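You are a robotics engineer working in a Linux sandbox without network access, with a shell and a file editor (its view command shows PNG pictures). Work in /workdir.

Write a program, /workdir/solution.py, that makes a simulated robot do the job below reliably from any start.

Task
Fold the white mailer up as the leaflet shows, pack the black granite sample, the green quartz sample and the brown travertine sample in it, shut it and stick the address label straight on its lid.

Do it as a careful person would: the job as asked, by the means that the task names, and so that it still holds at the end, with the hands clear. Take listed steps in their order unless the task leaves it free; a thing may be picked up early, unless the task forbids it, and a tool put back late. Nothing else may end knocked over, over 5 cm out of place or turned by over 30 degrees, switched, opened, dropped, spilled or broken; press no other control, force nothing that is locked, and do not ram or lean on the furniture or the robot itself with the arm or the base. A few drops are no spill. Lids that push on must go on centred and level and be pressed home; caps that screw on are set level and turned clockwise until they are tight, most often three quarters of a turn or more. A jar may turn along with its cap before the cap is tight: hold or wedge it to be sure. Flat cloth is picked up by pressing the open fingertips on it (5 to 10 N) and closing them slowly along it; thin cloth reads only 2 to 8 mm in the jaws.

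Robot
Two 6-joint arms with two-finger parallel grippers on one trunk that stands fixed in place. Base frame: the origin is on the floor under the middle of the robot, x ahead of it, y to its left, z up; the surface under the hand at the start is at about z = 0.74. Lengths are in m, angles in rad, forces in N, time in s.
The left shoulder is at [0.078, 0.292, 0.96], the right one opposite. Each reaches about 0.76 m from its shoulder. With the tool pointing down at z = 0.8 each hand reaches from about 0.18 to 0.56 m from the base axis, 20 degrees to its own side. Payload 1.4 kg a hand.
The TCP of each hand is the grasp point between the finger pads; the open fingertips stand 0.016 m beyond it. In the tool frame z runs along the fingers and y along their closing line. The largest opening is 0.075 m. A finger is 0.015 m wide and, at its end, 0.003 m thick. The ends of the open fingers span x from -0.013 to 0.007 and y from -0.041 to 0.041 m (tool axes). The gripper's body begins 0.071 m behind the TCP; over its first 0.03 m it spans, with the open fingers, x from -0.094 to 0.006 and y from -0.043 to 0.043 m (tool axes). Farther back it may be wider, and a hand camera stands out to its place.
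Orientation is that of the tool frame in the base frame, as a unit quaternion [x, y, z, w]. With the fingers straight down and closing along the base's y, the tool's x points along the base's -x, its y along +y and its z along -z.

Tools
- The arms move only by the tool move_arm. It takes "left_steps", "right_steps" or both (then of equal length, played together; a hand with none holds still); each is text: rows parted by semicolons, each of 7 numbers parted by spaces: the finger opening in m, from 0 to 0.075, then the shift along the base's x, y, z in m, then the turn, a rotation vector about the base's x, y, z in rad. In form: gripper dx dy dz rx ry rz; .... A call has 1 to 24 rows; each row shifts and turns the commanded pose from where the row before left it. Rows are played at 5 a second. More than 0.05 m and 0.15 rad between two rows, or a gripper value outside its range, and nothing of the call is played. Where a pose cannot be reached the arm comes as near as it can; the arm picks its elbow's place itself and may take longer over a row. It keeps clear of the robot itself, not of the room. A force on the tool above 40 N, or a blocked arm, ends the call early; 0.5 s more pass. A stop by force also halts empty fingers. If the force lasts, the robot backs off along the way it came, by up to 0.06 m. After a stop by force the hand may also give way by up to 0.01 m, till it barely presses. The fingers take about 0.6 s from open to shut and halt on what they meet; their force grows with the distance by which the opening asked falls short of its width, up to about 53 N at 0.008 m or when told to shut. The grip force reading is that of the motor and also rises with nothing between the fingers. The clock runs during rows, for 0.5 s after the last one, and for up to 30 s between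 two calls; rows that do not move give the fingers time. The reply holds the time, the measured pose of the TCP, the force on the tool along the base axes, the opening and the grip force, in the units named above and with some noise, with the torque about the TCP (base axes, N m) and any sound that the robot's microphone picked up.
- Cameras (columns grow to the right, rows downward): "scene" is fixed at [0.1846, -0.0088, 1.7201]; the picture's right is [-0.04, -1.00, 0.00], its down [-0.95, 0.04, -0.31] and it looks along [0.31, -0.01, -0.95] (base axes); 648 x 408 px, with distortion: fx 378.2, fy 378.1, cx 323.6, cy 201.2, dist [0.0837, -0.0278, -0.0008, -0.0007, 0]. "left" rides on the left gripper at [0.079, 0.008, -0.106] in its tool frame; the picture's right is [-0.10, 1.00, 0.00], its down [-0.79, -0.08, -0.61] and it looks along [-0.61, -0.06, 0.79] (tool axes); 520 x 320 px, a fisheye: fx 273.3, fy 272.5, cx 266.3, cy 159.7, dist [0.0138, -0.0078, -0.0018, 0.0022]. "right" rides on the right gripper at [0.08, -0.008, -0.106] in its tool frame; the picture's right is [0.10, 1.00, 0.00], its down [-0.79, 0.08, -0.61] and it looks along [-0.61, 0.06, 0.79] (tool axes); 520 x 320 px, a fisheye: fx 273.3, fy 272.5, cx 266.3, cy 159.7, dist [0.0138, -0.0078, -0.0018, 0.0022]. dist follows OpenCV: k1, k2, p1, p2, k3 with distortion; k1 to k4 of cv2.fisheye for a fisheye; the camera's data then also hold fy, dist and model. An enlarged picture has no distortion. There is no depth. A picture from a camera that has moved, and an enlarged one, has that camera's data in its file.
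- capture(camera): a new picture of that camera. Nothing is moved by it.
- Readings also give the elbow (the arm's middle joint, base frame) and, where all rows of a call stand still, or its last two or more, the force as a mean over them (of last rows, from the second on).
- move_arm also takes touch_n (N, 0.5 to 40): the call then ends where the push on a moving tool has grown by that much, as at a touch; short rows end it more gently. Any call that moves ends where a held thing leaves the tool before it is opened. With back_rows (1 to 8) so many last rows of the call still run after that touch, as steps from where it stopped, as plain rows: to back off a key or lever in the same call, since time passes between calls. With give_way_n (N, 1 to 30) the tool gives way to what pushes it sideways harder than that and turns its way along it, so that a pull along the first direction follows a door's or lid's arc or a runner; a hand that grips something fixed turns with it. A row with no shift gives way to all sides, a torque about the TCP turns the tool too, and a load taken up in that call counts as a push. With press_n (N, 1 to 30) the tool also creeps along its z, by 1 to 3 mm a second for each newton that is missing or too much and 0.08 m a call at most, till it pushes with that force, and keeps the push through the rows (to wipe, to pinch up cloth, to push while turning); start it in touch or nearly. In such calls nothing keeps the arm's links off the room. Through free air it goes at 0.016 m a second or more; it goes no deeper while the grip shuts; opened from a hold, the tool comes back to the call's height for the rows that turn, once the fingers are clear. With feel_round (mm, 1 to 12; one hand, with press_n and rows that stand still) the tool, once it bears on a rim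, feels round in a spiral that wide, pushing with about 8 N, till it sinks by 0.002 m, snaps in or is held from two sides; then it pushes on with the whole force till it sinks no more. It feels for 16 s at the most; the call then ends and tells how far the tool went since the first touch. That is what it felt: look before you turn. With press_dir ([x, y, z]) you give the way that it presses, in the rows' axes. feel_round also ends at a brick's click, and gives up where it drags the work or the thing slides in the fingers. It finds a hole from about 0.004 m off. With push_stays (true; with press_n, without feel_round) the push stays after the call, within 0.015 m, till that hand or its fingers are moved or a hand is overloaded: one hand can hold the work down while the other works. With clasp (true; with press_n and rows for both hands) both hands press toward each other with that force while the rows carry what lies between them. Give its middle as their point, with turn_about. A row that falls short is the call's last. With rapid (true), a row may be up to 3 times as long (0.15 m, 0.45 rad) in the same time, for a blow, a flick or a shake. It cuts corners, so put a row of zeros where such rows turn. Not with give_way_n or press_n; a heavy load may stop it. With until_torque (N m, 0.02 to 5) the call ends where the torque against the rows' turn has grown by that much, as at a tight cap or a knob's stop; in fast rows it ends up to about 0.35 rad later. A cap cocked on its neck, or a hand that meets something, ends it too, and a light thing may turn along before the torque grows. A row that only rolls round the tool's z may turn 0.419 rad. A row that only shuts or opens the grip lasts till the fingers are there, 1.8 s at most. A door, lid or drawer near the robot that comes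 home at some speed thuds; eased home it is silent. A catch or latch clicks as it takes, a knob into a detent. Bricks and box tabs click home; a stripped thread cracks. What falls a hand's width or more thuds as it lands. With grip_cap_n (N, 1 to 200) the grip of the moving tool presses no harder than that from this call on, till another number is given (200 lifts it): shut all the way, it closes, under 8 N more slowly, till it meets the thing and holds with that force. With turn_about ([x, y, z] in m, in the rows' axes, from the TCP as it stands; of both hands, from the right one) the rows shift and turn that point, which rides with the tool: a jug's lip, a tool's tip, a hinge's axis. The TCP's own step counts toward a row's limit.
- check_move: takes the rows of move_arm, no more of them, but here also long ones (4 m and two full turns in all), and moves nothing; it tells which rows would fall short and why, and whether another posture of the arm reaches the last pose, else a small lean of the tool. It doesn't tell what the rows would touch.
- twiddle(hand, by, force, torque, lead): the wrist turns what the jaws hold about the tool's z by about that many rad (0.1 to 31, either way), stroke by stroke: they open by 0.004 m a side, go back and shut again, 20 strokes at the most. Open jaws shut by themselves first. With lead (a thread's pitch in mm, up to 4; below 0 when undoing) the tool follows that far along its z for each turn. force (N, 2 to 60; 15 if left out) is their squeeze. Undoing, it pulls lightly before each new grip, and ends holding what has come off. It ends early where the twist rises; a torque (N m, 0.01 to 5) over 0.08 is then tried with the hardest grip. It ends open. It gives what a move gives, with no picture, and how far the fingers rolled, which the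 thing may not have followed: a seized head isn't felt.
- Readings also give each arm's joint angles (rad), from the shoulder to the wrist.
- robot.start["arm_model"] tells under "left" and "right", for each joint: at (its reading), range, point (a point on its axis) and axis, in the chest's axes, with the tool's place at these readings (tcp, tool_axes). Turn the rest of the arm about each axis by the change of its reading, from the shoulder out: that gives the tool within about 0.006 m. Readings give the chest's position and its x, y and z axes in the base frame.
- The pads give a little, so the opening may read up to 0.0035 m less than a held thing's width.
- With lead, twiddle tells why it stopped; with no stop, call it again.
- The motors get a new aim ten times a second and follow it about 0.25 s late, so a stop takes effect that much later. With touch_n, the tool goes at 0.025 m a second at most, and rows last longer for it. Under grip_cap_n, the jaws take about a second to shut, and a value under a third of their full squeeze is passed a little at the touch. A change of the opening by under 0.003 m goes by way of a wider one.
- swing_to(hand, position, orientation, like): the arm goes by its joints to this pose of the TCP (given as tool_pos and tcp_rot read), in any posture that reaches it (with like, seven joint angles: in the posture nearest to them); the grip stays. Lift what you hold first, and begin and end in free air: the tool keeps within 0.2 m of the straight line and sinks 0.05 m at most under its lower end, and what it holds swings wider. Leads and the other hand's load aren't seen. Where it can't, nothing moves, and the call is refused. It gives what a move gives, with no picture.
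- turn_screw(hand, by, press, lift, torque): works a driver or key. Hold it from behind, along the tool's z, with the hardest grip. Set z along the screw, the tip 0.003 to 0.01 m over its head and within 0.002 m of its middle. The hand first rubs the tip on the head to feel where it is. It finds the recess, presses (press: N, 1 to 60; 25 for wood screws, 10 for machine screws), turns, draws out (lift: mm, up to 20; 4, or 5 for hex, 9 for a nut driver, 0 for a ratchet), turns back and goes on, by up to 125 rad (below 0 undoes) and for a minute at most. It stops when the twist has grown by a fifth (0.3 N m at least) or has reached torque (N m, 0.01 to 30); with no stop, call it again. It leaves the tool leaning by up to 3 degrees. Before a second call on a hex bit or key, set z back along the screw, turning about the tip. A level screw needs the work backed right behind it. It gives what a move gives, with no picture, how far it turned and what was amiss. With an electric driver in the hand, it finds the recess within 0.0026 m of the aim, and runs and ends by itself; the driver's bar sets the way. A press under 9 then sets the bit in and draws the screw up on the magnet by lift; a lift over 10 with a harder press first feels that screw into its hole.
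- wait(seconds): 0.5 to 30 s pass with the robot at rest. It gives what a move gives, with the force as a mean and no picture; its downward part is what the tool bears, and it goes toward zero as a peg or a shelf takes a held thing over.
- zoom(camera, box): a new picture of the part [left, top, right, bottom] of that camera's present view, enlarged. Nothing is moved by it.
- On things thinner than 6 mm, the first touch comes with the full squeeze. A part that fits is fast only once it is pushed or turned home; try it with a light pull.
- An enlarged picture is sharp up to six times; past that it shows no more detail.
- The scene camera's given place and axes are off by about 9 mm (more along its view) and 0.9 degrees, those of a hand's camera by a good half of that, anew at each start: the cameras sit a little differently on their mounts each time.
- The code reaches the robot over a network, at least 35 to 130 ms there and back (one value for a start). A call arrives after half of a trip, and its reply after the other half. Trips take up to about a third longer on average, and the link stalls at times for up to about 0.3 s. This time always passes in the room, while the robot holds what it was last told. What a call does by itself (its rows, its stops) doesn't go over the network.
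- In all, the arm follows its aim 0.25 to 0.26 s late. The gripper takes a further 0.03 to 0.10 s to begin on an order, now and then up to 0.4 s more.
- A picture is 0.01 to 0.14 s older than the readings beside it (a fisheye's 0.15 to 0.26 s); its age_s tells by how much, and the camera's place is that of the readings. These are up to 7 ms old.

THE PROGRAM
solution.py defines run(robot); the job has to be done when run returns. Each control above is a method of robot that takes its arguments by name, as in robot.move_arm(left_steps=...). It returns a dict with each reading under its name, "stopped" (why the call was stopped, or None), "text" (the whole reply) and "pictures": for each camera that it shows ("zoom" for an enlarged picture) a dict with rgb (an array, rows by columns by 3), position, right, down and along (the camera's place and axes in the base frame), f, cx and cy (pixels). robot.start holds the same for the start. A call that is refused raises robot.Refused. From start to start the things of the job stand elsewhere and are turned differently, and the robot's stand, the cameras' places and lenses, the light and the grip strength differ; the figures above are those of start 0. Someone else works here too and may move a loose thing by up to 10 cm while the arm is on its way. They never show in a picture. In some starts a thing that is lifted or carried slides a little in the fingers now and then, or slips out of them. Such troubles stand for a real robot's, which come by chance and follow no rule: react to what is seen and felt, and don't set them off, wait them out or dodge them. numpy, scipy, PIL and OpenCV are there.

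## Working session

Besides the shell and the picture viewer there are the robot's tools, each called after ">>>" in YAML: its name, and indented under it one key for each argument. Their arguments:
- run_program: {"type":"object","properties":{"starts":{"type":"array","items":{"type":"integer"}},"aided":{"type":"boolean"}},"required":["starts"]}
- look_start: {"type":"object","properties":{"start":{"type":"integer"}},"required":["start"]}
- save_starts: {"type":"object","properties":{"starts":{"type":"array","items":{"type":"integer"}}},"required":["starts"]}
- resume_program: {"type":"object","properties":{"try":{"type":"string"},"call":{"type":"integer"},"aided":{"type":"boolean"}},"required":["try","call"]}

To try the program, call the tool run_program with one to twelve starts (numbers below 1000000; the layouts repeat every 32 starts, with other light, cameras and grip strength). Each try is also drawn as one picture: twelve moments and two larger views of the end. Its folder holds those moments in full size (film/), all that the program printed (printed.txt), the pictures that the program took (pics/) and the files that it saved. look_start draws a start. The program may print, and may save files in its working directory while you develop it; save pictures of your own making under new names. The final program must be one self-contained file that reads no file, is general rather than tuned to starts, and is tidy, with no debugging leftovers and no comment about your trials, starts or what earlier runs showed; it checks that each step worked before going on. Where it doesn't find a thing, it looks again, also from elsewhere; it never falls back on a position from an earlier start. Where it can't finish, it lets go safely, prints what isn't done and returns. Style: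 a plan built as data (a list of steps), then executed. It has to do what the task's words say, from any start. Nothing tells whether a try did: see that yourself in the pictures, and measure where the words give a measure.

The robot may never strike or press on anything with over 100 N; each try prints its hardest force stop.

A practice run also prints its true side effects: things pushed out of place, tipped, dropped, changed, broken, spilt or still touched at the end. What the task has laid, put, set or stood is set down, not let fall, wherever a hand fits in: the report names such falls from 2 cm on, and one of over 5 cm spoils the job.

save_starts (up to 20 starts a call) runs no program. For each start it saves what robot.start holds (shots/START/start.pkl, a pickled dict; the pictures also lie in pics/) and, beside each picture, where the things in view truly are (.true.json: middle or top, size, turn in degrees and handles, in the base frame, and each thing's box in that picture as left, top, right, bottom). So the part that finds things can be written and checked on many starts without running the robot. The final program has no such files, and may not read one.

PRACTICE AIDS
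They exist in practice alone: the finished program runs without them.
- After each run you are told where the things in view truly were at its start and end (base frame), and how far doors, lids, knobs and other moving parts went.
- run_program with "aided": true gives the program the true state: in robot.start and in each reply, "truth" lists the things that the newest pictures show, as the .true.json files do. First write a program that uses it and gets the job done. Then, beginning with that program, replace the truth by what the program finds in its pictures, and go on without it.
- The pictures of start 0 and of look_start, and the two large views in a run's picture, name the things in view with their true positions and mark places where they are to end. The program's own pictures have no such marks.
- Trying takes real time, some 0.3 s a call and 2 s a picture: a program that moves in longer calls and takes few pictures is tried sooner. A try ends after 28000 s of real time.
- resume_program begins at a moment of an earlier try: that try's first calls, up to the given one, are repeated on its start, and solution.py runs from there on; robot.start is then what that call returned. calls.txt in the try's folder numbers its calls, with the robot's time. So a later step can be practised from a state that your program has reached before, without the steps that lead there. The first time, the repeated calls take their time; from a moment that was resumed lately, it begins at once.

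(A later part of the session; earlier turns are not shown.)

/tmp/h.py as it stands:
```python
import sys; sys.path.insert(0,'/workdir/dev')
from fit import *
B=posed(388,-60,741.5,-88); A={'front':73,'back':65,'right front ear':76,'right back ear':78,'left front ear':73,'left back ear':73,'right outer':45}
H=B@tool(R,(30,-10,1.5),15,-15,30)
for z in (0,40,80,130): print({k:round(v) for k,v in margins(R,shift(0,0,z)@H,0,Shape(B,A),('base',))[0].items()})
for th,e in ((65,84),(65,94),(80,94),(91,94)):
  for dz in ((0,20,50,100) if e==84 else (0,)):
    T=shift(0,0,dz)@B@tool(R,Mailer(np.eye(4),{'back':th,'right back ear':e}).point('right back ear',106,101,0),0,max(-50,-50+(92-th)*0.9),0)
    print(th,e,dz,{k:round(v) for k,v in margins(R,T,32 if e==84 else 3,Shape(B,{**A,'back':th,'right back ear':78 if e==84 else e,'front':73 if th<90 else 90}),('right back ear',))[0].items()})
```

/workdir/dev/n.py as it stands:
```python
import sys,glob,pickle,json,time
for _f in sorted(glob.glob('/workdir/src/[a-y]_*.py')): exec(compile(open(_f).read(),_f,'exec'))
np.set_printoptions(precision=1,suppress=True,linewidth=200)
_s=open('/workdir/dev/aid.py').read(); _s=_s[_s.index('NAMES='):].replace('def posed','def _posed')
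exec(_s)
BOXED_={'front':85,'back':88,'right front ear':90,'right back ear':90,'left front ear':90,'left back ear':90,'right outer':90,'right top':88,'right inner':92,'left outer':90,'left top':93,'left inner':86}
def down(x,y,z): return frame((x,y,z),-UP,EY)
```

```bash
cd /workdir; cat src/f_job.py src/g_places.py
```

```text
# ---------------------------------------------------------------- what all steps use

REST = {hand: frame((290, -400 * side, 920), -UP, EY) for hand, side in SIDE.items()}
NOTHING = np.array([[2000.0, 0, 0]])


def require(condition, what):
    if not condition:
        raise Trouble(what)


class Job:
    """The arms, the eyes, what is known of the table and the places chosen for the work."""

    def __init__(self, robot):
        self.arms = Arms(robot)
        self.eyes = Eyes(robot, self.arms)
        self.table = None
        self.places = {}
        self.carrier = self.tucker = R
        self.holder = (None, None)
        self.slide, self.needed = [], None
        self.locked, self.packed = [], []
        self.put_down = None

    @property
    def box(self):
        return self.eyes.box

    def on(self, hand, poses):
        return placed(self.box, hand, poses)

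    def seen_by(self, hand):
        return facing(self.box, hand)

    def things(self, without=()):
        return np.vstack([self.box.points(without), self.table.points(without)]) if self.table else NOTHING

    def travel(self, hand, T, gap=None, without=(), bulk=0):
        self.arms.travel(hand, T, self.things(without), gap, bulk)

    def rest(self, *hands):
        for hand in hands:
            if hand == self.holder[0]:
                self.release()
            if np.abs(between(self.arms.pose(hand), REST[hand])).max() > 25:
                self.travel(hand, REST[hand])

    def look(self, *hands, **doubts):
        """Finds the mailer again; a hand that holds it off its middle tilts it a little."""
        doubts = {"tilt": 0.3 if self.holder[1] in (None, "base") else 2, **doubts}
        require(self.eyes.look(*hands, **doubts), "the mailer is not in sight")

    def approach(self, hand, T, gap, without=(), bulk=0, **doubts):
        """Takes a hand to a pose that is given for the mailer, and makes sure from there that the mailer has stayed."""
        for _ in range(4):
            goal = self.on(hand, T)
            self.travel(hand, goal, gap, without, bulk)
            self.look(hand, **doubts)
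            if np.abs(between(goal, self.on(hand, T))).max() < 15:
                return self.arms.settle({hand: within_reach(hand, self.on(hand, T))})
        raise Trouble("the mailer does not stay in place")

    def release(self):
        """Takes off the hand that holds the mailer down."""
        (hand, hold), self.holder = self.holder, (None, None)
        if hold == "base":
            self.arms.lift(hand, 100)
        elif hold:
            self.arms.jaws(hand, 34)
            self.arms.go(hand, behind(30, self.arms.aim[hand]), up(70, behind(45, self.arms.aim[hand])))


def withdraw(job, hand):
    """Lets a hand go of whatever it is on, by the freest way."""
    arms = job.arms
    arms.unload(hand)
    room = Room(job.things(), arms.balls(OTHER[hand]))
    if room.clearance(arms.balls(hand)).min() > 12:
        return
    if arms.gap[hand] < 15 and arms.opening(hand) > 1:
        arms.jaws(hand, min(WIDE, arms.opening(hand) + 14))
    ways = np.array([[up(share * high, behind(share * back, arms.aim[hand])) for share in (0.25, 0.5, 1)]
                     for back, high in ((70, 5), (50, 35), (25, 60), (0, 75))])
    free = np.sort(room.clearance(balls_at(hand, joints_for(hand, ways)[0], arms.gap[hand])), -1)[..., :4].mean((1, 2))
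    arms.go(hand, ways[np.argmax(free + np.minimum(arms.spare(hand, ways).min(1), 0)), -1], step=15)


def recover(job):
    """Sets down what is carried, takes both hands off and looks at the mailer anew."""
    put_down, job.put_down = job.put_down, None
    steps = [put_down] if put_down and job.arms.carrying else []
    job.arms.carrying = False
    order = [OTHER[job.holder[0]], job.holder[0]] if job.holder[0] else [L, R]
    job.holder = (None, None)
    steps += [lambda hand=hand: withdraw(job, hand) for hand in order] + [lambda hand=hand: job.rest(hand) for hand in order + order]
    loose = {name: angle for name, angle in job.box.angles.items() if name.split()[0] not in job.locked or "wing" in name}
    for step in steps + [lambda: job.eyes.expect(loose, 6), lambda: job.look(slide=15)]:
        try:
            step()
        except (Trouble, job.arms.robot.Refused):
            pass


def viewpoints(job, hand):
    """Varied poses of a hand from which its camera sees much of the mailer."""
    rng, points, room = np.random.default_rng(1), job.box.points()[::8], Room(job.things())
    middle = Mailer(lying(*np.clip(points.mean(0)[:2] - (50, 0), (340, -70), (430, 70)), -90))
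    poses = placed(middle, hand, [tool(row[:3], *row[3:]) for row in rng.uniform((-60, -100, 90, -10, -65, -80), (160, 120, 190, 65, 15, 110), (600, 6))])
    q, spare = joints_for(hand, poses)
    sights = np.array([apply(inverse(T @ job.eyes.mount[hand]), points) for T in poses])
    share = np.mean((np.abs(sights[..., 0]) < sights[..., 2]) & (np.abs(sights[..., 1] / sights[..., 2] + 0.15) < 0.45), 1)
    good = np.flatnonzero((spare > 7) & (share > 0.35) & (room.clearance(balls_at(hand, q, WIDE)).min(1) > 35))
    require(len(good) > 7, "the %s camera has no view of the mailer" % hand)
    chosen = [good[np.argmax(share[good])]]
    while len(chosen) < 7:
        chosen.append(good[np.linalg.norm(q[good, None] - q[chosen], axis=2).min(1).argmax()])
    for i in range(1, len(chosen)):
        chosen[i:] = sorted(chosen[i:], key=lambda k: np.linalg.norm(q[k] - q[chosen[i - 1]]))
    return poses[chosen]


def survey(job):
    """Finds the mailer and the other things."""
    job.rest(L, R)
    if job.table is None:
        job.eyes.search(np.arange(0, 360, 5))
    job.look(creep=0)
    job.table = Table(job.eyes)
    require(job.table.label is not None, "the label is not in sight")
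    require(job.table.find_stones(STONES), "a sample is not in sight")


def align(job, hand):
    """Learns by its camera where a hand truly is."""
    pictures = []
    for T in viewpoints(job, hand):
        job.travel(hand, T, WIDE)
        if job.eyes.look(hand, slide=4, creep=0):
            pictures += job.eyes.pictures
    job.rest(hand)
    require(len(pictures) > 4, "the %s camera does not show the mailer" % hand)
    job.eyes.learn_fingertips(hand, pictures)


# ---------------------------------------------------------------- where to work

STANDING = {"front": 77, "back": 60}
BOXED = FLAT.bent({**{name: 90 for name in CREASES if "wing" not in name}, "lid": 0, "flap": 0})
WING_SLANTS = (56, 42)


def grid(xs, ys, yaws, z=TABLE + CARD / 2):
    return np.array([lying(x, y, yaw, z) for x in xs for y in ys for yaw in yaws])


def moved(places, points):
    return points @ np.swapaxes(places[:, :3, :3], 1, 2) + places[:, None, :3, 3]


def apart(A, B):
    """How far a mailer has to go from one pose to another."""
    return np.linalg.norm((A - B)[..., :2, 3], axis=-1) + 170 * np.linalg.norm((A - B)[..., :2, 0], axis=-1)


def over_stones(balls, radii, middles):
    """The free space between balls and samples that lie at these spots."""
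    low = (balls[..., 2] - radii < TABLE + STONE[2] + 25).reshape(-1, len(radii)).any(0)
    balls, radii = balls[..., None, low, :], radii[low]
    beside = np.linalg.norm(balls[..., :2] - middles[:, None], axis=-1) - np.hypot(*STONE[:2]) / 2
    return (np.hypot(np.maximum(beside, 0), np.maximum(balls[..., 2] - TABLE - STONE[2], 0)) - radii).min(-1, initial=99)


class Work:
    """A piece of work at the origin: points that the card sweeps, points that need the table, and poses of the hands."""

    def __init__(self, card, feet, ways):
        self.card, self.feet, self.ways = card, np.array(feet, float), [(hand, np.array(poses)) for hand, poses in ways]

    def sweep(self, places):
        """The balls that cover the card and the arms at these places, and their radii."""
        arms = [balls_at(hand, joints_for(hand, places[:, None] @ poses)[0], SCOOP_GAP).reshape(len(places), -1, 3) for hand, poses in self.ways]
        return (np.concatenate([moved(places, self.card)] + arms, 1),
                np.r_[np.zeros(len(self.card)), np.tile(RADII, sum(len(poses) for _, poses in self.ways))])

    def ease(self, job, places):
        """How well the work fits at these places; samples that are in its way count against it."""
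        spare = np.min([job.arms.spare(hand, places[:, None] @ poses).min(1) for hand, poses in self.ways], 0)
        ease = np.minimum(spare, job.table.room(moved(places, self.feet)).min(1) / 2)
        tree = cKDTree(job.table.points(without=STONES))
        stones = np.array([pose[:2, 3] for pose in job.table.stones.values()]).reshape(-1, 2)
        in_way = np.full(len(places), 30)
        for part in np.array_split(np.flatnonzero(ease > min(ease.max(), 8) - 8), 1 + len(places) // 40):
            if len(part):
                balls, radii = self.sweep(places[part])
                free = np.minimum(tree.query(balls, distance_upper_bound=80)[0] - 6, before_chest(balls, radii)) - radii
                ease[part] = np.minimum(ease[part], free.min(1) * 0.8)
                in_way[part] = (over_stones(balls, radii, stones) < 10).sum(1)
        return np.minimum(ease, 8) + np.minimum(ease, 20) / 5 - 1.2 * in_way

    def best(self, job, places, costs=0):
        scores = self.ease(job, places) - costs
        return places[scores.argmax()], scores.max()


def piled(box, heights, step=5):
    return np.vstack([box.points()[::step] + UP * height for height in heights])


def taking_up(hand):
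    poses = [scoop(-14, 60), scoop(-14, 0), *SCOOP_UP, *SCOOP_UNDER, *SCOOP_GRIP, chain_grip(), up(130, chain_grip()), up(270, chain_grip())]
    return Work(piled(FLAT, (0, 60), 3), [(-40 * SIDE[hand], 20, 0), (130 * SIDE[hand], 20, 0)], [(hand, sided(hand, np.array(poses)))])


def twisting(hand):
    shares, other = np.linspace(0, 1, 5), OTHER[hand]
    grips = carried(hand, [twist(share) for share in shares])
    boxes = [hanging(FLAT.bent({"front": 135 * share}), hand, grip) for share, grip in zip(shares, grips)]
    fronts = [placed(box, other, front_grip(facing(box, other))) for box in boxes]
    return Work(np.vstack([box.points()[::5] for box in boxes]), [(500, 0, 0)], [(hand, grips), (other, [behind(70, fronts[0])] + fronts)])


def toppling(hand):
    def bearing(pose):
        pitch, height = np.degrees(np.arctan2(-pose[2, 1], pose[2, 2])), apply(pose, (0, 54, 0))[2] - TABLE
        return Mailer(pose, {"front": 77, "back": max(0, pitch - np.degrees(np.arcsin(min(height / 247, 1))))}).points()[::4]

    card = [bearing(pose) * (1, SIDE[hand], 1) for pose in TOPPLE[1:] + RIGHTING]
    card += [hanging(FLAT.bent({"front": 77}), hand, grip).points()[::4] for grip in carried(hand, [TOPPLE[0], RIGHTING[-1]])]
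    return Work(np.vstack(card), [(x, y, 0) for x in (150, 250) for y in (-60, 60)], [(hand, carried(hand, TOPPLE + RIGHTING))])


def folding_sides(carrier):
    box = FLAT.bent(STANDING)
    both = [ear_push(box, end, angle) for end in EAR_LEANS for angle in (0, 75, 145)] + [ear_push(box, end, 0, 28) for end in EAR_LEANS]
    both += [scoop(-14, 0), *SCOOP_UNDER, chain_push(30), chain_push(90), behind(70, ROLL_OUTSIDE), ROLL_OUTSIDE, *ROLL_OVER[1::2], SIDE_SEAT]
    own = {R: [ear_grip(60), ear_grip(97)], L: [brace(73), brace(93), ears_spread(50)[0], ears_spread(160)[0]]}
    own[carrier] += [chain_grip(), behind(55, chain_grip())]
    return Work(piled(box, (0, 60), 3), along_outline(rectangle(150, 80), 200), [(hand, sided(hand, np.array(both + own[hand]))) for hand in SIDE])


def shutting(tucker):
    own = {tucker: [flap_grip(BOXED, 0), flap_grip(BOXED, 66), SHOEHORN], OTHER[tucker]: [lid_push(BOXED, 38), lid_push(BOXED, 90)]}
    for hand, slant in zip(own, WING_SLANTS):
        own[hand] += [wing_grip(BOXED, wing, lid, slant) for wing, lid in ((0, 0), (94, 0), (94, 40))]
    return Work(BOXED.points()[::3], along_outline(rectangle(150, 80), 200), [(hand, sided(hand, np.array(poses))) for hand, poses in own.items()])


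def shutting_place(tucker):
    return lying(425, -72 * SIDE[tucker], -90)


def slide_way(job, goal):
    """Poses through which the flat blank slides to a goal clear of the feeder and the leaflet, with the points that it sweeps."""
    start, tree, rim = job.box.pose, cKDTree(job.table.points(without=STONES)), FLAT.points()[::3]
    wanted = min(18, tree.query(moved(np.array([start, goal]), rim))[0].min() - 4)
    vias = np.r_[[goal], grid(np.arange(300, 481, 30), np.arange(-90, 151, 30), [yaw_of(blend(start, goal, share)) for share in (0, 0.5, 1)])]
    vias = vias[tree.query(moved(vias, rim), distance_upper_bound=20)[0].min(1) > wanted]
    for via in vias[np.argsort(apart(start, vias) + 1.1 * apart(vias, goal))[:30]]:
        steps = [blend(a, b, share) for a, b in ((start, via), (via, goal)) for share in np.linspace(0, 1, 2 + int(apart(a, b) / 20))]
        swept = moved(np.array(steps), rim).reshape(-1, 3)
        if tree.query(swept, distance_upper_bound=20)[0].min() > wanted:
            return [via, goal], swept
    return None, None


def choose_places(job):
    """Settles which hand carries the blank, and where it is taken up, folded and set down."""
    options = []
    for hand in SIDE:
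        starts = np.r_[[job.box.pose], grid(np.r_[330:371:10, 390:471:20], np.arange(-90, 151, 30), np.arange(-114, -71, 6))]
        far = apart(starts, job.box.pose)
        scores = taking_up(hand).ease(job, starts) - np.where(far > 1, 3 + far / 100, 0)
        for i in np.argsort(-scores)[:8]:
            slide, swept = slide_way(job, starts[i]) if i else ([], NOTHING)
            if slide is not None:
                break
        else:
            continue
        sides = grid(np.arange(345, 451, 15), np.arange(-75, 151, 15), (-100, -95, -90, -85))
        drift = np.min([apart(sides, shift(-15, 0, 0) @ shutting_place(tucker)) for tucker in SIDE], 0)
        works = {"start": (taking_up(hand), starts[i], scores[i])}
        for name, work, places, costs in (
                ("twist", twisting(hand), grid((20, 0, -20, -40), (0, -40, 40), [0], 30), 0),
                ("topple", toppling(hand), grid(np.arange(310, 441, 15), SIDE[hand] * np.arange(-60, 91, 15), SIDE[hand] * np.arange(-20, 6, 4), 0), 0),
                ("sides", folding_sides(hand), sides, drift / 60)):
            works[name] = (work, *work.best(job, places, costs))
        scores = [score for _, _, score in works.values()]
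        options.append((min(scores) + np.mean(scores), hand, slide, swept, works))
    require(options, "there is no room to work in")
    _, job.carrier, job.slide, swept, works = max(options, key=lambda option: option[0])
    job.places = {name: place for name, (_, place, _) in works.items()}
    sweeps = [work.sweep(place[None]) for work, place, _ in works.values()] + [(swept[None], np.zeros(len(swept)))]
    job.needed = np.concatenate([balls[0] for balls, _ in sweeps]), np.concatenate([radii for _, radii in sweeps])
    return options
```

```bash
cd /workdir; cat src/i_fold.py src/y_plan.py
```

```text
# ---------------------------------------------------------------- folding the walls

DRAG = 5
PUSHED = np.array([(u, 0, 0) for u in np.arange(-220, 221, 40)] + [(0, v, 0) for v in np.arange(-100, 281, 38)]
                  + [(u, v, 0) for u in (-100, -50, 50, 100) for v in (-90, 90, 180)]) + UP * CARD / 2


def bear_down(job, hand, T, force):
    """Sets a fingertip down at a pose from above, and presses."""
    job.arms.go(hand, up(12, T))
    job.arms.settle({hand: up(12, T)})
    require(job.arms.touch(hand, 30), "the %s hand does not find the mailer" % hand)
    job.arms.press(hand, force)


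def slide_once(job, goal):
    """Draws the flat blank toward a pose under a fingertip of each hand."""
    arms, room = job.arms, Room(raised(job.things()), floor=0)
    tips = moved(np.array([blend(job.box.pose, goal, share) for share in np.linspace(0, 1, 5)]), PUSHED)
    poses, ease = {}, {}
    for hand in SIDE:
        poses[hand] = np.tile(lying(0, 0, -90) @ sided(hand, tool((0, 0, 0), 20, -18, 20)), tips.shape[:2] + (1, 1))
        poses[hand][..., :3, 3] = tips
        free = room.clearance(balls_at(hand, joints_for(hand, poses[hand])[0], 0)).min(-1)
        ease[hand] = np.min([arms.spare(hand, poses[hand]), free, job.table.room(tips) - 10], (0, 1))
    between_hands = (tips[:, :, None, 1] - tips[:, None, :, 1]).min(0)
    score = np.minimum(np.minimum(ease[L][:, None], ease[R]), np.minimum(12, (between_hands - 90) / 6)) + np.minimum(between_hands, 260) / 100
    if score.max() < 4:
        return False
    paths = {hand: poses[hand][:, i] for hand, i in zip(SIDE, np.unravel_index(score.argmax(), score.shape))}
    before = job.box.pose
    for hand in SIDE:
        job.travel(hand, up(50, paths[hand][0]), 0)
    job.look(L, R, creep=0)
    if apart(before, job.box.pose) < 12:
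        for hand in SIDE:
            bear_down(job, hand, paths[hand][0], DRAG)
        arms.move({hand: [up(arms.aim[hand][2, 3] - T[2, 3], T) for T in paths[hand][1:]] for hand in SIDE}, step=12, press_n=DRAG, press_dir=[0, 0, -1])
        for _ in range(3):
            lags = {hand: (paths[hand][-1] - arms.pose(hand))[:3, 3] * (1, 1, 0) for hand in SIDE}
            if np.abs(list(lags.values())).max() > 3:
                arms.move({hand: [shift(1.2 * lags[hand]) @ arms.aim[hand]] * 2 for hand in SIDE}, step=12, press_n=DRAG, press_dir=[0, 0, -1])
        eased = {hand: shift((arms.pose(hand) - arms.aim[hand])[:3, 3] * (1, 1, 0)) @ arms.aim[hand] for hand in SIDE}
        arms.move({hand: [up(6, eased[hand]), up(70, eased[hand])] for hand in SIDE})
        job.eyes.expect_pose(goal, 12, 5)
        job.look(L, R, creep=0)
    return True


def slide_blank(job):
    """Brings the flat blank to where a hand can get under its side."""
    for goal in job.slide:
        for _ in range(5):
            if apart(job.box.pose, goal) > (18 if goal is job.slide[-1] else 30):
                most = min(1, 50 / (1e-6 + abs(between(job.box.pose, goal)[5])))
                require(any(slide_once(job, blend(job.box.pose, goal, most * share)) for share in (1, 0.6, 0.3)), "the blank cannot be slid")


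def hold_base(job, hand, others):
    """Bears down on the base with a fingertip, clear of the given poses of the other hand."""
    if job.holder == (hand, "base"):
        return
    job.release()
    holds = job.on(hand, BASE_HOLDS)
    balls = balls_at(hand, joints_for(hand, holds)[0], 0)
    taken = balls_at(OTHER[hand], joints_for(OTHER[hand], job.on(OTHER[hand], others))[0], SCOOP_GAP)
    free = np.min([Room(raised(job.things()), other, floor=0).clearance(balls).min(1) for other in taken], 0)
    spare = np.minimum(job.arms.spare(hand, holds), job.arms.spare(hand, up(100, holds)))
    best = BASE_HOLDS[np.argmax(np.minimum(spare, free) + (spare + free) / 20)]
    if Room(NOTHING, job.arms.balls(OTHER[hand]), floor=0).clearance(balls_at(hand, joints_for(hand, job.on(hand, up(70, best)))[0], 0)).min() < 40:
        job.travel(OTHER[hand], job.on(OTHER[hand], scoop(-14, 110)))
    job.approach(hand, up(70, best), 0)
    bear_down(job, hand, job.on(hand, best), 18)
    job.holder = (hand, "base")


def get_under(job, hand, then):
    """Works a finger under the end of a flat side chain, and goes on through some more poses."""
    arms = job.arms
    for _ in range(4):
        job.approach(hand, scoop(-14, 60), SCOOP_GAP)
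        beside = job.on(hand, scoop(-14, 0))
        arms.go(hand, up(12, beside))
        arms.settle({hand: up(12, beside)})
        level = 0
        if job.table.room(job.box.point("base", SIDE[hand] * (CHAIN_END + 14), 0)) > 10 and arms.touch(hand, 20, 6):
            level = (arms.pose(hand) - beside)[2, 3]
        arms.go(hand, *up(level, job.on(hand, SCOOP_UP)), step=6)
        arms.go(hand, *up(level, job.on(hand, SCOOP_UNDER[:2])), step=14)
        if SIDE[hand] * job.box.pose[:3, 0] @ (arms.pose(hand) - arms.aim[hand])[:3, 3] > 4:
            return arms.go(hand, *up(level, job.on(hand, SCOOP_UNDER[2:] + then)), step=14)
    raise Trouble("the %s hand does not get under the card" % hand)


def take_up(job):
    """Grips the blank by a side chain and lifts it."""
    arms, hand = job.arms, job.carrier
    hold_base(job, OTHER[hand], SCOOP_UP + SCOOP_UNDER)
    get_under(job, hand, SCOOP_GRIP)
    arms.go(hand, job.on(hand, chain_grip()), gap=25, step=10)
    arms.grip(hand, 1, 5, "the side of the blank")
    job.rest(OTHER[hand])
    arms.carrying, job.put_down = True, lambda: (job.rest(OTHER[hand]), set_down(job))
    arms.lift(hand, 270, step=20)


def carry(job, T):
    """Takes the hanging blank through the air, by the arm's joints."""
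    hand = job.carrier
    job.arms.go(hand, *arm_at(hand, np.linspace(*joints_for(hand, np.array([job.arms.aim[hand], T]))[0], 7)[1:])[0], step=22)


def fold_front(job):
    """Folds the front wall in the air: one hand turns the wall and the other the blank."""
    arms, hand, other = job.arms, job.carrier, OTHER[job.carrier]

    def stage(share):
        grip = job.places["twist"] @ carried(hand, twist(share))
        box = hanging(job.box.bent({"front": max(135 * share, job.box.angles["front"])}), hand, grip)
        return box, {hand: grip, other: placed(box, other, front_grip(facing(box, other)))}

    def through(shares):
        arms.move({one: [stage(share)[1][one] for share in shares] for one in SIDE}, step=20)

    box, poses = stage(job.box.angles["front"] / 135)
    carry(job, poses[hand])
    arms.settle({hand: poses[hand]})
    arms.travel(other, behind(70, poses[other]), np.vstack([box.points(), job.table.points()]), SCOOP_GAP)
    arms.settle({other: behind(70, poses[other])})
    arms.go(other, poses[other])
    arms.grip(other, 1, 5, "the front wall")
    through(np.linspace(max(0, job.box.angles["front"] / 135), 1, 11)[1:])
    arms.wait(10)
    through((0.9, 0.8, 0.7, 0.63))
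    arms.carrying = False
    arms.jaws(other, 40)
    arms.back_off(other, 70)
    arms.carrying = True
    job.eyes.expect({"front": STANDING["front"]})
    arms.travel(other, REST[other], np.vstack([hanging(job.box, hand, arms.pose(hand)).points(), job.table.points()]))


def fold_back(job):
    """Folds the back wall against the table by tipping the base over it."""
    arms, hand = job.arms, job.carrier
    there, back = (job.places["topple"] @ carried(hand, poses) for poses in (TOPPLE, RIGHTING))
    carry(job, there[0])
    arms.settle({hand: there[0]})
    arms.go(hand, *there[1:], step=20)
    arms.wait(15)
    arms.go(hand, *back, step=20)
    job.eyes.expect({"back": STANDING["back"]})


def set_down(job):
    """Lays the blank where its sides are to be folded."""
    arms, hand = job.arms, job.carrier
    T = placed(Mailer(job.places["sides"]), hand, chain_grip())
    carry(job, within_reach(hand, up(250, T)))
    arms.go(hand, *[within_reach(hand, up(height, T)) for height in (170, 90, 10)], step=18)
    arms.settle({hand: T})
    arms.carrying = False
    arms.jaws(hand, 30)
    arms.back_off(hand, 55, step=15)
    arms.go(hand, within_reach(hand, up(70, arms.aim[hand])))
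    job.eyes.expect_pose(job.places["sides"], 12, 5)
    job.look(hand)


def fold_ends(job):
    """Folds the front and the back wall up."""
    take_up(job)
    if job.box.angles["front"] < 60:
        fold_front(job)
    if job.box.angles["back"] < 45:
        fold_back(job)
    set_down(job)
    require(job.box.angles["front"] > 60 and job.box.angles["back"] > 45, "a wall has not stayed up")


def fold_ear(job, hand, end):
    """Pushes an ear in, well past square, so that it stays there."""
    arms, ear = job.arms, "%s %s ear" % (hand, end)
    if job.box.angles[ear] > 62:
        return
    hold_base(job, OTHER[hand], [ear_push(job.seen_by(hand), wall, angle) for wall in EAR_LEANS for angle in (75, 145)] + [chain_push(100)])
    now = max(job.box.angles[ear], 0)
    job.approach(hand, up(30, behind(70, ear_push(job.seen_by(hand), end, now, 28))), 0)
    box = job.seen_by(hand)
    start = job.on(hand, ear_push(box, end, now, 28))
    arms.go(hand, up(8, start))
    arms.settle({hand: start})
    arms.go(hand, *job.on(hand, [ear_push(box, end, angle) for angle in np.linspace(now, 145, 8)]), step=12)
    arms.wait(7)
    arms.go(hand, *job.on(hand, [ear_push(box, end, angle) for angle in (115, 90, 65, 50)]), step=15)
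    arms.go(hand, job.on(hand, up(30, behind(70, ear_push(box, end, 45, 12)))))
    job.eyes.expect({ear: 76})
    job.eyes.expect({end: job.box.angles[end]}, 5)
    job.look(hand)
    require(job.box.angles[ear] > 62, "the %s has not stayed in" % ear)


def hold_side(job, hand):
    """Grips a finished side and bears down on it."""
    if job.holder == (hand, "side"):
        return
    job.release()
    job.approach(hand, behind(75, SIDE_SEAT), 26)
    job.arms.go(hand, job.on(hand, SIDE_SEAT), step=15)
    job.arms.jaws(hand, 11)
    job.arms.touch(hand, 30)
    job.arms.grip(hand, 5, 12, "the side")
    job.arms.press(hand, 20)
    job.holder = (hand, "side")


def spread_ears(job, hand):
    """Pushes both ears of the second side in again, once the first side keeps their walls upright."""
    arms, ears = job.arms, ["%s %s ear" % (hand, end) for end in EAR_LEANS]
    hold_side(job, OTHER[hand])
    job.approach(hand, up(60, ears_spread(50)[0]), 28)
    for angles, pause in (((50, 70, 90, 105, 120, 135, 150, 160), 6), ((150, 135, 120, 105, 90, 70), 0.5)):
        poses, gaps = zip(*map(ears_spread, angles))
        arms.go(hand, *job.on(hand, poses), gap=gaps, step=8)
        arms.wait(pause)
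    arms.lift(hand, 70)
    job.eyes.expect(dict.fromkeys(ears, 90), 6)


def raise_side(job, hand):
    """Lifts a side chain and creases it at the base."""
    arms, outer = job.arms, hand + " outer"
    if job.box.angles[outer] > 25:
        return
    if OTHER[hand] in job.locked:
        hold_side(job, OTHER[hand])
    else:
        hold_base(job, OTHER[hand], SCOOP_UNDER + [chain_push(100)])
    get_under(job, hand, [scoop(35, 35, 50, 0, 0, 6)])
    arms.go(hand, *job.on(hand, [chain_push(angle) for angle in (30, 45, 60, 75, 90 if job.locked else 100)]), step=15)
    arms.wait(4)
    arms.go(hand, *job.on(hand, [chain_push(angle) for angle in (80, 60, 40)]), step=15)
    arms.back_off(hand, 60)
    job.eyes.expect({outer: 45})
    job.look(hand)
    require(job.box.angles[outer] > 25, "the %s side has not stayed up" % hand)


def brace_walls(job, hand):
    """Holds the front and the back wall upright by this hand's two ears."""
    arms, other = job.arms, OTHER[hand]
    if job.holder == (hand, "ears"):
        return
    job.release()
    job.approach(hand, brace(job.box.angles["front"], 86, 75), 36)
    front = job.box.angles["front"]
    arms.go(hand, job.on(hand, brace(front, 86, 15)), step=15)
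    arms.settle({hand: job.on(hand, brace(front, 86, 13))})
    job.holder = (hand, "loose")
    require(arms.touch(hand, 35), "the %s hand does not find the front ear" % hand)
    landed = arms.aim[hand] @ inverse(job.on(hand, brace(front, 86)))
    for angle in (min(front + 10, 88), 88, 93):
        arms.go(hand, landed @ job.on(hand, brace(angle)), step=4, press_n=10, press_dir=[0, 0, -1])
    arms.press(hand, 14)
    job.eyes.expect({"front": 90, hand + " front ear": 90, hand + " back ear": 85, other + " front ear": 85}, 5)
    job.approach(other, up(60, ear_grip(job.box.angles["back"], 84)), 32)
    back = job.box.angles["back"]
    arms.go(other, job.on(other, ear_grip(back, (job.box.angles[other + " back ear"] + 90) / 2)), step=12)
    arms.go(other, *[job.on(other, ear_grip(back))] * 4, gap=0, grip_cap_n=200)
    require(1 < arms.opening(other) < 5, "the %s hand has missed the back ear" % other)
    arms.go(other, *job.on(other, [ear_grip(angle) for angle in np.linspace(back, 97, 5)[1:]]), step=6)
    arms.jaws(hand, 0)
    arms.press(hand, 16)
    arms.jaws(other, 22)
    arms.go(other, behind(30, arms.aim[other]), up(60, behind(50, arms.aim[other])))
    job.eyes.expect({"back": 89, hand + " back ear": 90, other + " back ear": 85}, 4)
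    job.holder = (hand, "ears")


def lock_side(job, hand):
    """Rolls a side chain over the ears and presses it down till its tabs click."""
    arms, other = job.arms, OTHER[hand]
    if job.locked:
        hold_side(job, other)
    else:
        brace_walls(job, other)
    job.approach(hand, behind(70, ROLL_OUTSIDE), WIDE)
    arms.go(hand, job.on(hand, ROLL_OUTSIDE))
    arms.settle({hand: job.on(hand, ROLL_OUTSIDE)})
    arms.go(hand, *job.on(hand, ROLL_OVER), step=12)
    for T, gap in zip(job.on(hand, ROLL_DOWN), CURL_GAPS):
        arms.go(hand, T, gap=gap, step=8, grip_cap_n=25)
    arms.heard = ""
    arms.go(hand, *[job.on(hand, SIDE_SQUEEZE)] * 2, gap=14, grip_cap_n=200)
    arms.go(hand, *[job.on(hand, SIDE_SQUEEZE)] * 4, gap=0)
    arms.go(hand, *[job.on(hand, SIDE_SEAT)] * 2, gap=11, step=8)
    arms.touch(hand, 30)
    arms.press(hand, 18)
    job.eyes.expect({name: 90 for name in CREASES if name.startswith(hand) and "wing" not in name}, 3)
    require("click" in arms.heard, "the %s side has not clicked home" % hand)
    job.locked.append(hand)
    arms.jaws(hand, 0)
    arms.press(hand, 20)
    job.release()
    job.holder = (hand, "side")


# ---------------------------------------------------------------- the plan

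# Each step: what it does, how often it is tried, and its actions with their arguments.
PLAN = [
    ("find the things on the table", 3, [(survey,)]),
    ("align the left hand", 2, [(align, L)]),
    ("align the right hand", 2, [(align, R)]),
    ("fold the front and the back wall up", 4, [(survey,), (choose_places,), (clear_stones,), (slide_blank,), (fold_ends,)]),
    ("fold the ears in", 4, [(fold_ear, hand, end) for hand in (L, R) for end in ("front", "back")]),
    ("fold the right side over its ears", 4, [(raise_side, R), (lock_side, R)]),
    ("fold the left side over its ears", 4, [(spread_ears, L), (raise_side, L), (lock_side, L)]),
    *[("pack the " + name, 4, [(pack_stone, name)]) for name in STONES],
    ("shut the lid", 3, [(place_box,), (crease_flap,), (start_wings,), (tuck_lid,)]),
    ("stick the label on", 3, [(stick_label,)]),
]


def attempt(job, what, tries, actions):
    """Runs a step, and after any trouble lets go, looks again and starts it over."""
    for _ in range(tries):
        try:
            for action, *arguments in actions:
                action(job, *arguments)
            return True
        except (Trouble, job.arms.robot.Refused) as trouble:
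            print("Trouble with the step '%s': %s" % (what, trouble))
            recover(job)
    return False


def run(robot):
    job = Job(robot)
    for number, step in enumerate(PLAN):
        if not attempt(job, *step):
            print("Not done: " + "; ".join(what for what, _, _ in PLAN[number:]))
            return
    print("The mailer is folded, packed, shut and labelled.")
```

```bash
cd /workdir; cat src/h_stones.py src/j_lid.py; cat dev/h.py
```

```text
# ---------------------------------------------------------------- moving the samples

PACKING = [(hand, 30, 3) for hand in SIDE]
ANY_WAY = [(hand, *lean) for hand in SIDE for lean in ((30, 3), (15, 2), (0, 0), (-15, 0), (40, 5), (46, 15))]


def raised(points):
    return points[points[:, 2] > TABLE + 2 * CARD]


def over(poses):
    return up(50, behind(25, poses))


def grip_ease(job, box, hand, name, poses, gap):
    """How well a hand can come down to these poses at a sample, beside a mailer."""
    poses, room = np.array([poses, over(poses)]), Room(raised(np.vstack([box.points(), job.table.points([name])])), floor=0)
    return np.minimum(job.arms.spare(hand, poses), 4 + room.clearance(balls_at(hand, joints_for(hand, poses)[0], gap)).min(-1)).min(0)


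def stone_hold(job, name, ways, box=None):
    """The best of some ways (hand, lean, shortfall) to grip a sample: its ease, the hand, the turn from the sample, the grip and the width."""
    options = []
    for hand in sorted({way[0] for way in ways}):
        grips = [(yaw, stone_grip(*way[1:]), STONE[yaw // 90 % 2], abs(way[1] - 30) / 10) for yaw in (0, 90, 180, 270) for way in ways if way[0] == hand]
        poses = np.array([job.table.stones[name] @ turn(UP, yaw) @ grip for yaw, grip, _, _ in grips])
        options += [(min(ease, 9) + ease / 50 - (width - STONE[0]) / 5 - cost, ease, hand, yaw, grip, width)
                    for ease, (yaw, grip, width, cost) in zip(grip_ease(job, box or job.box, hand, name, poses, 72), grips)]
    return max(options, key=lambda option: option[0])[1:]


def find_stone(job, name):
    """Makes sure where a sample lies, if need be by looking all over the table."""
    if not job.table.see_stone(name, "scene"):
        job.rest(L, R)
        job.look()
        require(job.table.find_stones([other for other in STONES if other not in job.packed]), "the %s is not in sight" % name)


def pick_stone(job, name, ways):
    """Lifts a sample; returns the hand, the turn from the sample, the grip and the width."""
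    arms, stones = job.arms, job.table.stones
    for _ in range(4):
        ease, hand, yaw, grip, width = stone_hold(job, name, ways)
        require(ease > -2, "the %s cannot be gripped" % name)
        before = stones[name]
        job.rest(OTHER[hand])
        job.travel(hand, over(before @ turn(UP, yaw) @ grip), min(WIDE, width + 25))
        if not job.table.see_stone(name, hand):
            job.rest(hand)
            find_stone(job, name)
        elif apart(stones[name], before) < 45:
            break
    else:
        raise Trouble("the %s does not stay in place" % name)
    T = stones[name] @ turn(UP, yaw) @ grip
    arms.go(hand, up(26, T))
    arms.settle({hand: up(22, T)})
    arms.touch(hand, 30, 6)
    require((arms.pose(hand) - T)[2, 3] < 8, "a finger has come down on the %s" % name)
    arms.lift(hand, 2)
    arms.grip(hand, width - 5, width + 4, "the " + name)
    arms.carrying, job.put_down = True, lambda: (job.travel(hand, over(T), without=[name]), set_stone(job, hand, T, width))
    arms.go(hand, up(25, arms.aim[hand]), within_reach(hand, over(arms.aim[hand])))
    return hand, yaw, grip, width


def set_stone(job, hand, T, width):
    """Lowers the sample from above a pose till it bears on something, and lets go."""
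    arms = job.arms
    above = arms.aim[hand]
    arms.go(hand, up(14, T))
    arms.settle({hand: up(12, T)})
    require(arms.touch(hand, 45, 6), "the sample does not come to rest")
    arms.carrying = False
    arms.jaws(hand, min(WIDE, width + 11))
    arms.go(hand, up(24, arms.aim[hand]), above)


def parking(job, name):
    """Where a sample would be out of the work's way and easy to take again: how good that is, the way to grip it, and the spot."""
    spots = np.mgrid[215:680:12, -460:480:12].reshape(2, -1).T
    spots = spots[job.table.room(spots) > 30]
    spots = spots[cKDTree(job.things(without=[name])[:, :2]).query(spots)[0] > 50]
    free = np.concatenate([over_stones(*job.needed, part) for part in np.array_split(spots, 40)])
    merit = np.minimum(np.minimum(free / 2 + 2, job.table.room(spots) / 2 - 13), 11)
    far = np.linalg.norm(spots - job.table.stones[name][:2, 3], axis=1)
    options = [(-99, None, None)]
    for way in ANY_WAY:
        ease, hand, _, grip, _ = stone_hold(job, name, [way])
        if ease > -2:
            poses = np.array([lying(*spot, np.degrees(np.arctan2(*(spot - SHOULDER[hand][:2])[::-1])) - 90, TABLE) for spot in spots])
            now = np.minimum(ease, grip_ease(job, job.box, hand, name, poses @ grip, 72))
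            later = grip_ease(job, BOXED.at(job.places["sides"]), hand, name, poses @ stone_grip(), 72)
            scores = np.min([now, later, merit], 0) + 5 * np.minimum(now, 0) - far / 200 - abs(way[1] - 30) / 30
            options.append((scores.max(), way, poses[scores.argmax()]))
    return max(options, key=lambda option: option[0])


def park_stone(job, name, least):
    """Lays a sample elsewhere, if there is a spot that is good enough."""
    score, way, spot = parking(job, name)
    if score > least:
        hand, yaw, grip, width = pick_stone(job, name, [way])
        job.travel(hand, over(spot @ grip), without=[name], bulk=25)
        set_stone(job, hand, spot @ grip, width)
        job.table.stones[name] = spot @ turn(UP, -yaw)


def clear_stones(job):
    """Moves the samples that lie in the way of the folding, or that the folded mailer would stand before."""
    for name in STONES:
        if over_stones(*job.needed, job.table.stones[name][None, :2, 3])[0] < 4:
            park_stone(job, name, -20)
        elif stone_hold(job, name, ANY_WAY, BOXED.at(job.places["sides"]))[0] < 3:
            park_stone(job, name, 1)


def draw_near(job, name):
    """Drags a sample that is too far off to be gripped toward the robot, under a fingertip."""
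    arms, top = job.arms, job.table.stones[name][:3, 3] + UP * STONE[2]
    hand = min(SIDE, key=lambda one: np.linalg.norm(top - SHOULDER[one]))
    T = lying(*top[:2], np.degrees(np.arctan2(*(top - SHOULDER[hand])[1::-1])) - 90, top[2]) @ stone_grip(48, 12)
    job.rest(OTHER[hand])
    job.travel(hand, up(35, T), 0)
    bear_down(job, hand, T, DRAG)
    arms.go(hand, shift(-60 * unit(T[:3, 2] * (1, 1, 0))) @ arms.aim[hand], step=8, press_n=DRAG, press_dir=[0, 0, -1])
    arms.lift(hand, 60)
    job.rest(hand)
    find_stone(job, name)


def make_way(job, name):
    """Gets at a sample that cannot be gripped: moves the box if that is in the way, else the sample."""
    tree = cKDTree(job.table.points())
    places = [place for place in grid((390, 425), np.arange(-120, 121, 30), [-90]) if tree.query(BOXED.at(place).points())[0].min() > 35]
    scores = [min(stone_hold(job, name, ANY_WAY, BOXED.at(place))[0], 8) - apart(place, job.box.pose) / 100 for place in places]
    if scores and max(scores) > 0:
        move_box(job, places[np.argmax(scores)])
    else:
        draw_near(job, name)


def pack_stone(job, name):
    """Lays a sample in the middle of the mailer, on those that are in it already."""
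    job.release()
    job.places["sides"] = job.box.pose
    find_stone(job, name)
    if stone_hold(job, name, ANY_WAY)[0] < 0:
        make_way(job, name)
    if stone_hold(job, name, PACKING)[0] < 3:
        job.needed = NOTHING, np.zeros(1)
        park_stone(job, name, 0)
    hand, _, grip, width = pick_stone(job, name, PACKING)
    level = CARD / 2 + STONE[2] * len(job.packed)
    job.approach(hand, shift(0, -8, 115) @ grip, 0, without=[name], bulk=22)
    set_stone(job, hand, job.on(hand, shift(0, 2, level) @ grip), width)
    job.packed.append(name)
    del job.table.stones[name]


# ---------------------------------------------------------------- the lid and the label

def move_box(job, goal):
    """Slides the folded box to a pose by one of its sides."""
    arms = job.arms
    for _ in range(3):
        if apart(job.box.pose, goal) < 14:
            return
        ends = np.array([job.box.pose, goal])
        hand = max(SIDE, key=lambda one: arms.spare(one, ends @ sided(one, SIDE_GRIP)).min() - 20 * SIDE[one] * np.sign(goal[1, 3]))
        job.rest(OTHER[hand])
        job.approach(hand, behind(65, SIDE_GRIP), 26)
        arms.go(hand, job.on(hand, SIDE_GRIP), step=15)
        arms.settle({hand: job.on(hand, SIDE_GRIP)})
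        arms.grip(hand, 5, 12, "the side")
        arms.follow({hand: [goal @ sided(hand, SIDE_GRIP)]}, slack=10, step=12)
        arms.jaws(hand, 26)
        arms.back_off(hand, 65)
        job.eyes.expect_pose(goal, 6, 3)
        job.look(hand)


def place_box(job):
    """Brings the box to where both hands can work its lid."""
    job.release()
    job.look()
    job.tucker = max(SIDE, key=lambda hand: shutting(hand).best(job, shutting_place(hand)[None], apart(job.box.pose, shutting_place(hand)) / 50)[1])
    move_box(job, shutting_place(job.tucker))


def crease_flap(job):
    """Bends the tuck flap once, so that it folds at its crease later."""
    arms, hand = job.arms, job.tucker
    if job.box.angles["flap"] > 20:
        return
    job.rest(OTHER[hand])
    job.approach(hand, behind(60, flap_grip(job.seen_by(hand), 0)), 30)
    box = job.seen_by(hand)
    arms.go(hand, job.on(hand, flap_grip(box, 0)))
    arms.grip(hand, 1, 5, "the flap")
    arms.go(hand, *up(-2, job.on(hand, [flap_grip(box, angle) for angle in (10, 20, 30, 40, 50, 58, 66)])), step=12)
    arms.wait(4)
    arms.go(hand, *job.on(hand, [flap_grip(box, angle) for angle in (55, 45, 35)]), step=12)
    arms.jaws(hand, 30)
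    arms.back_off(hand, 60)
    job.eyes.expect({"flap": 32})
    job.look(hand)
    require(job.box.angles["flap"] > 15, "the flap has not taken its crease")


def start_wings(job):
    """Folds both wings in and tips the lid till they are within the sides."""
    arms, slants = job.arms, dict(zip((job.tucker, OTHER[job.tucker]), WING_SLANTS))

    def grip(hand, wing, lid):
        return wing_grip(job.seen_by(hand), wing, lid, slants[hand])

    def now(hand):
        return grip(hand, job.box.angles[hand + " wing"], job.box.angles["lid"])

    for hand in slants:
        job.approach(hand, behind(65, now(hand)), 30)
    arms.move({hand: [job.on(hand, now(hand))] for hand in SIDE}, step=12)
    arms.move({hand: [arms.aim[hand]] * 3 for hand in SIDE}, dict.fromkeys(SIDE, 0), grip_cap_n=200)
    require(all(1 < arms.opening(hand) < 5 for hand in SIDE), "a hand has missed its wing")
    lid = job.box.angles["lid"]
    arms.move({hand: up(-4, job.on(hand, [grip(hand, wing, lid) for wing in np.linspace(job.box.angles[hand + " wing"], 94, 7)[1:]]))
               for hand in SIDE}, step=12)
    arms.move({hand: up(-4, job.on(hand, [grip(hand, 94, angle) for angle in np.linspace(lid, 40, 6)[1:]])) for hand in SIDE}, step=12)
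    arms.wait(3)
    job.eyes.expect({"lid": 38, "left wing": 90, "right wing": 90}, 5)


def tuck_lid(job):
    """One finger closes the lid while the other folds the flap and guides it in behind the front wall."""
    arms, hand, other = job.arms, job.tucker, OTHER[job.tucker]

    def on_lid(angle, off=6):
        return job.on(other, lid_push(job.seen_by(other), angle, off))

    arms.jaws(other, 20)
    arms.back_off(other, 45)
    job.approach(other, lid_push(job.seen_by(other), 38, 24), 0, tilt=2, slide=10)
    arms.follow({other: [on_lid(job.box.angles["lid"], 7)]}, slack=6)
    arms.jaws(hand, 20)
    arms.back_off(hand, 42)
    job.approach(hand, up(22, flap_push(job.seen_by(hand), job.box.angles["lid"], job.box.angles["flap"], 22, 5)), 0, tilt=1)
    for row in FLAP_FOLD:
        arms.follow({hand: [job.on(hand, flap_push(job.seen_by(hand), *row))], other: [on_lid(row[0])]}, slack=6, step=6)
    arms.follow({hand: [job.on(hand, SHOEHORN)], other: [on_lid(41)]}, slack=6, step=6)
    arms.follow({other: [on_lid(angle) for angle in (45, 49, 53, 57, 61, 65)]}, slack=6, step=6)
    arms.back_off(hand, 38)
    arms.unload(other)
    arms.go(other, *[on_lid(angle) for angle in (70, 78, 85)], step=6)
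    arms.touch(other, 25, 9)
    arms.press(other, 14)
    arms.wait(8)
    arms.lift(other, 60, step=6)
    job.eyes.expect({"lid": 92, "flap": 88, "left wing": 90, "right wing": 90}, 5)
    job.look(L, R, slide=10)
    require(job.box.angles["back"] + job.box.angles["lid"] > 172, "the lid has not stayed shut")


def stick_label(job):
    """Peels the label off its feeder, lays it straight on the lid and dabs it down."""
    arms, hand, other = job.arms, R, L

    def on_lid():
        return job.box.pose @ shift(LABEL_ASIDE, 0, 74)

    def ease(way):
        poses = np.array([behind(45, job.table.label @ label_pinch(0, 15, *way)), job.table.label @ label_pinch(0, 15, *way),
                          job.table.label @ label_pinch(80, 15, *way), on_lid() @ label_pinch(55, 22, *way), on_lid() @ label_pinch(10, 22, *way)])
        room = Room(job.things(without=["label"]), floor=TABLE - 5)
        return min(arms.spare(hand, poses).min(), room.clearance(balls_at(hand, joints_for(hand, poses)[0], 20))[:, FINGERS:].min(), 10) - abs(way[1]) / 10

    job.rest(L, R)
    job.look()
    require(job.table.see_label(), "the label is not in sight")
    way = max(((flip, slant) for flip in (1, -1) for slant in (0, -15, 15, -30, 30, -45, 45)), key=ease)
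    label = job.table.label
    job.travel(hand, behind(45, label @ label_pinch(0, 15, *way)), 30)
    arms.settle({hand: behind(45, label @ label_pinch(0, 15, *way))})
    arms.follow({hand: [label @ label_pinch(0, 15, *way)]}, slack=8)
    arms.jaws(hand, 10)
    arms.jaws(hand, 0, grip_cap_n=200)
    arms.go(hand, *[label @ label_pinch(height, 15, *way, along) for along, height in ((-27, 7), (-26, 15), (-24, 25), (-20, 45), (-20, 80))], step=6)
    job.travel(hand, on_lid() @ label_pinch(70, 22, *way, -31), without=["label"], bulk=25)
    require(not job.table.label_waits(), "the label has stayed on its feeder")
    job.look()
    arms.settle({hand: on_lid() @ label_pinch(55, 22, *way, -31)})
    arms.follow({hand: [on_lid() @ label_pinch(height, 22, *way, -30) for height in (38, 28, 18, 9)]}, slack=6)
    dabs = [on_lid() @ sided(other, tool((0, v, 0), 25, 0, 90)) for v in (24, 8, -8, -22)]
    job.travel(other, up(30, dabs[0]), 30)
    bear_down(job, other, dabs[0], 8)
    arms.jaws(hand, 10)
    arms.go(hand, shift(-35 * unit(arms.aim[hand][:3, 2] * (1, 1, 0))) @ arms.aim[hand], step=3)
    arms.go(hand, up(45, behind(12, arms.aim[hand])))
    job.rest(hand)
    for T in dabs[1:]:
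        arms.lift(other, 12)
        bear_down(job, other, T, 8)
    arms.lift(other, 60)
    job.rest(L, R)
import sys; sys.path.insert(0,'/workdir/dev')
from n import *
import n as N, os, traceback
class Counted:
    def __init__(s,r): s.r=r; s.n=0; s.start=r.start; s.Refused=r.Refused; s.T=Truth(); s.M=None; s.t=r.start.get('time_s',0)
    def __getattr__(s,name):
        f=getattr(s.r,name)
        def call(**k):
            s.n+=1; out=f(**k); s.t=out.get('time_s',s.t)
            if out.get('truth'):
                try: s.M=s.T(out)
                except Exception: pass
            return out
        return call
G={}
def log(*x): print('[%d %.0fs]'%(G['r'].n,G['r'].t),*x)
def angs(M,seen=None): return ' '.join('%s=%.0f%s'%(sh(k),v,'' if seen is None or k in seen else '?') for k,v in M.angles.items() if abs(v)>1.5)
def truth(tag=''):
    r=G['r']
    if r.M is not None: log('  T',tag,f1(r.M.pose[:3,3]),f1(euler(r.M.pose)),angs(r.M,r.T.seen))
def hand(h,tag=''):
    a=G['job'].arms; P=a.pose(h); log('  ',tag,h[0].upper(),f1(P[:3,3]),'d',f1(between(a.aim[h],P)),'F',f1(a.force(h)),'g%.1f'%a.opening(h))
_look=Eyes.look
def look(s,*hands,**k):
    t0=time.process_time(); ok=_look(s,*hands,**k); r=G['r']; B=s.box
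    if r.M is not None:
        bad=' '.join('%s:%+.0f%s'%(sh(c),B.angles[c]-r.M.angles[c],'' if c in r.T.seen else '?') for c in CREASES if abs(B.angles[c]-r.M.angles[c])>3.5)
        log('look',''.join(h[0] for h in hands),'%.2f'%s.support,'' if ok else 'FAILED',f1([*r.M.pose[:2,3],yaw_of(r.M.pose)]),angs(r.M),'| err',f1(between(r.M.pose,B.pose)[[0,1,5]]),bad,'%.1fs'%(time.process_time()-t0))
    else: log('look',''.join(h[0] for h in hands),'%.2f'%s.support,'' if ok else 'FAILED',f1([*B.pose[:2,3],yaw_of(B.pose)]),angs(B))
    return ok
Eyes.look=look
_see=Table.see_stone
def see(s,name,cam):
    ok=_see(s,name,cam); t=G['r'].T.things.get(name); P=s.stones[name]
    log('stone',name[:5],cam,ok,f1(P[:2,3]),'' if t is None else 'err'+f1([*(P[:2,3]-1000*np.array(t['centre'][:2])),wrap(yaw_of(P)-t['yaw'],180)])); return ok
Table.see_stone=see
_cp=N.choose_places
def choose_places(job):
    opts=_cp(job); t=job.table; log('table',f1(t.low),f1(t.high),'leaflet',int(t.leaflet[:,0].min()),'carrier',job.carrier,'stones',f1(over_stones(*job.needed,np.array([p[:2,3] for p in t.stones.values()]))))
    for sc,h,slide,_,works in opts:
        if h==job.carrier: log('     ',len(slide) and f1([*slide[0][:2,3],yaw_of(slide[0])]),*['%s%s%.0f'%(n,f1([*p[:2,3],yaw_of(p)]),s) for n,(w,p,s) in works.items()])
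PLAN[3][2][1]=(choose_places,)
def trace():
    _move=Arms.move
    def move(s,paths,*x,**k):
        try: return _move(s,paths,*x,**k)
        finally:
            if G.get('trace'):
                for h in paths: hand(h)
                truth()
    Arms.move=move
trace()
def save(job,r,i):
    job.arms.wait(0.5); keep=(job.arms.robot,job.eyes.robot,job.eyes.pictures); job.put_down=None; job.arms.robot=job.eyes.robot=None; job.eyes.pictures=[]
    rep=job.arms.reply; key=[rep['time_s'],*rep['left_tool_pos'],*rep['right_tool_pos']]
    pickle.dump(dict(job=job,n=r.n,i=i,T=r.T,M=r.M),open('ck_%03d.pkl'%i,'wb')); open('keys.txt','a').write(json.dumps([i,r.n,key])+'\n')
    job.arms.robot,job.eyes.robot,job.eyes.pictures=keep
def load(r):
    s=r.start; key=np.array([s['time_s'],*s['left_tool_pos'],*s['right_tool_pos']]); best=(1e9,)
    for f in glob.glob('/workdir/runs/*/keys.txt'):
        for l in open(f):
            i,n,k=json.loads(l); d=np.abs((np.array(k)-key)*[.01,1,1,1,1,1,1]).sum()
            if d<best[0]: best=(d,os.path.dirname(f)+'/ck_%03d.pkl'%i)
    print('resume',best); c=pickle.load(open(best[1],'rb')); job=c['job']; job.arms.robot=job.eyes.robot=r; job.arms.reply=s; r.n=c['n']; r.T=c['T']; r.M=c['M']
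    return job,c['i']
def runner(plan,upto=None,tries=9,traced=range(3,99)):
    def run(robot):
        sys.stdout=open('log.txt','w',buffering=1); r=Counted(robot); G['r']=r; first=0
        if r.t>0.2: job,first=load(r)
        else:
            job=Job(r)
            if 'truth' in r.start: r.M=r.T(r.start)
        G['job']=job; k=0
        for i,(what,n,actions) in list(enumerate(plan))[:upto]:
            G['trace']=i in traced; n=min(n,tries)
            for t in range(n):
                try:
                    for j,(action,*args) in enumerate(actions):
                        if t==0 and i*10+j<first: continue
                        if i>2 and t==0 and i*10+j>first and action.__name__ not in ('choose_places','clear_stones','slide_blank'): save(job,r,i*10+j); log('ck',i*10+j)
                        log('==',i*10+j,action.__name__,*args); action(job,*args)
                    break
                except Exception as e:
                    log('TROUBLE',str(e)[:110],*[ '%s:%d'%(f.name,f.lineno) for f in traceback.extract_tb(e.__traceback__)[1:]]); hand(L); hand(R); truth()
                    for l in job.arms.reply['text'].split('\n'):
                        if 'reach' in l: print(l[:300])
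                    r.capture(camera='scene')
                    if not isinstance(e,(Trouble,r.Refused)) or t==n-1: return
                    recover(job)
    return run
```

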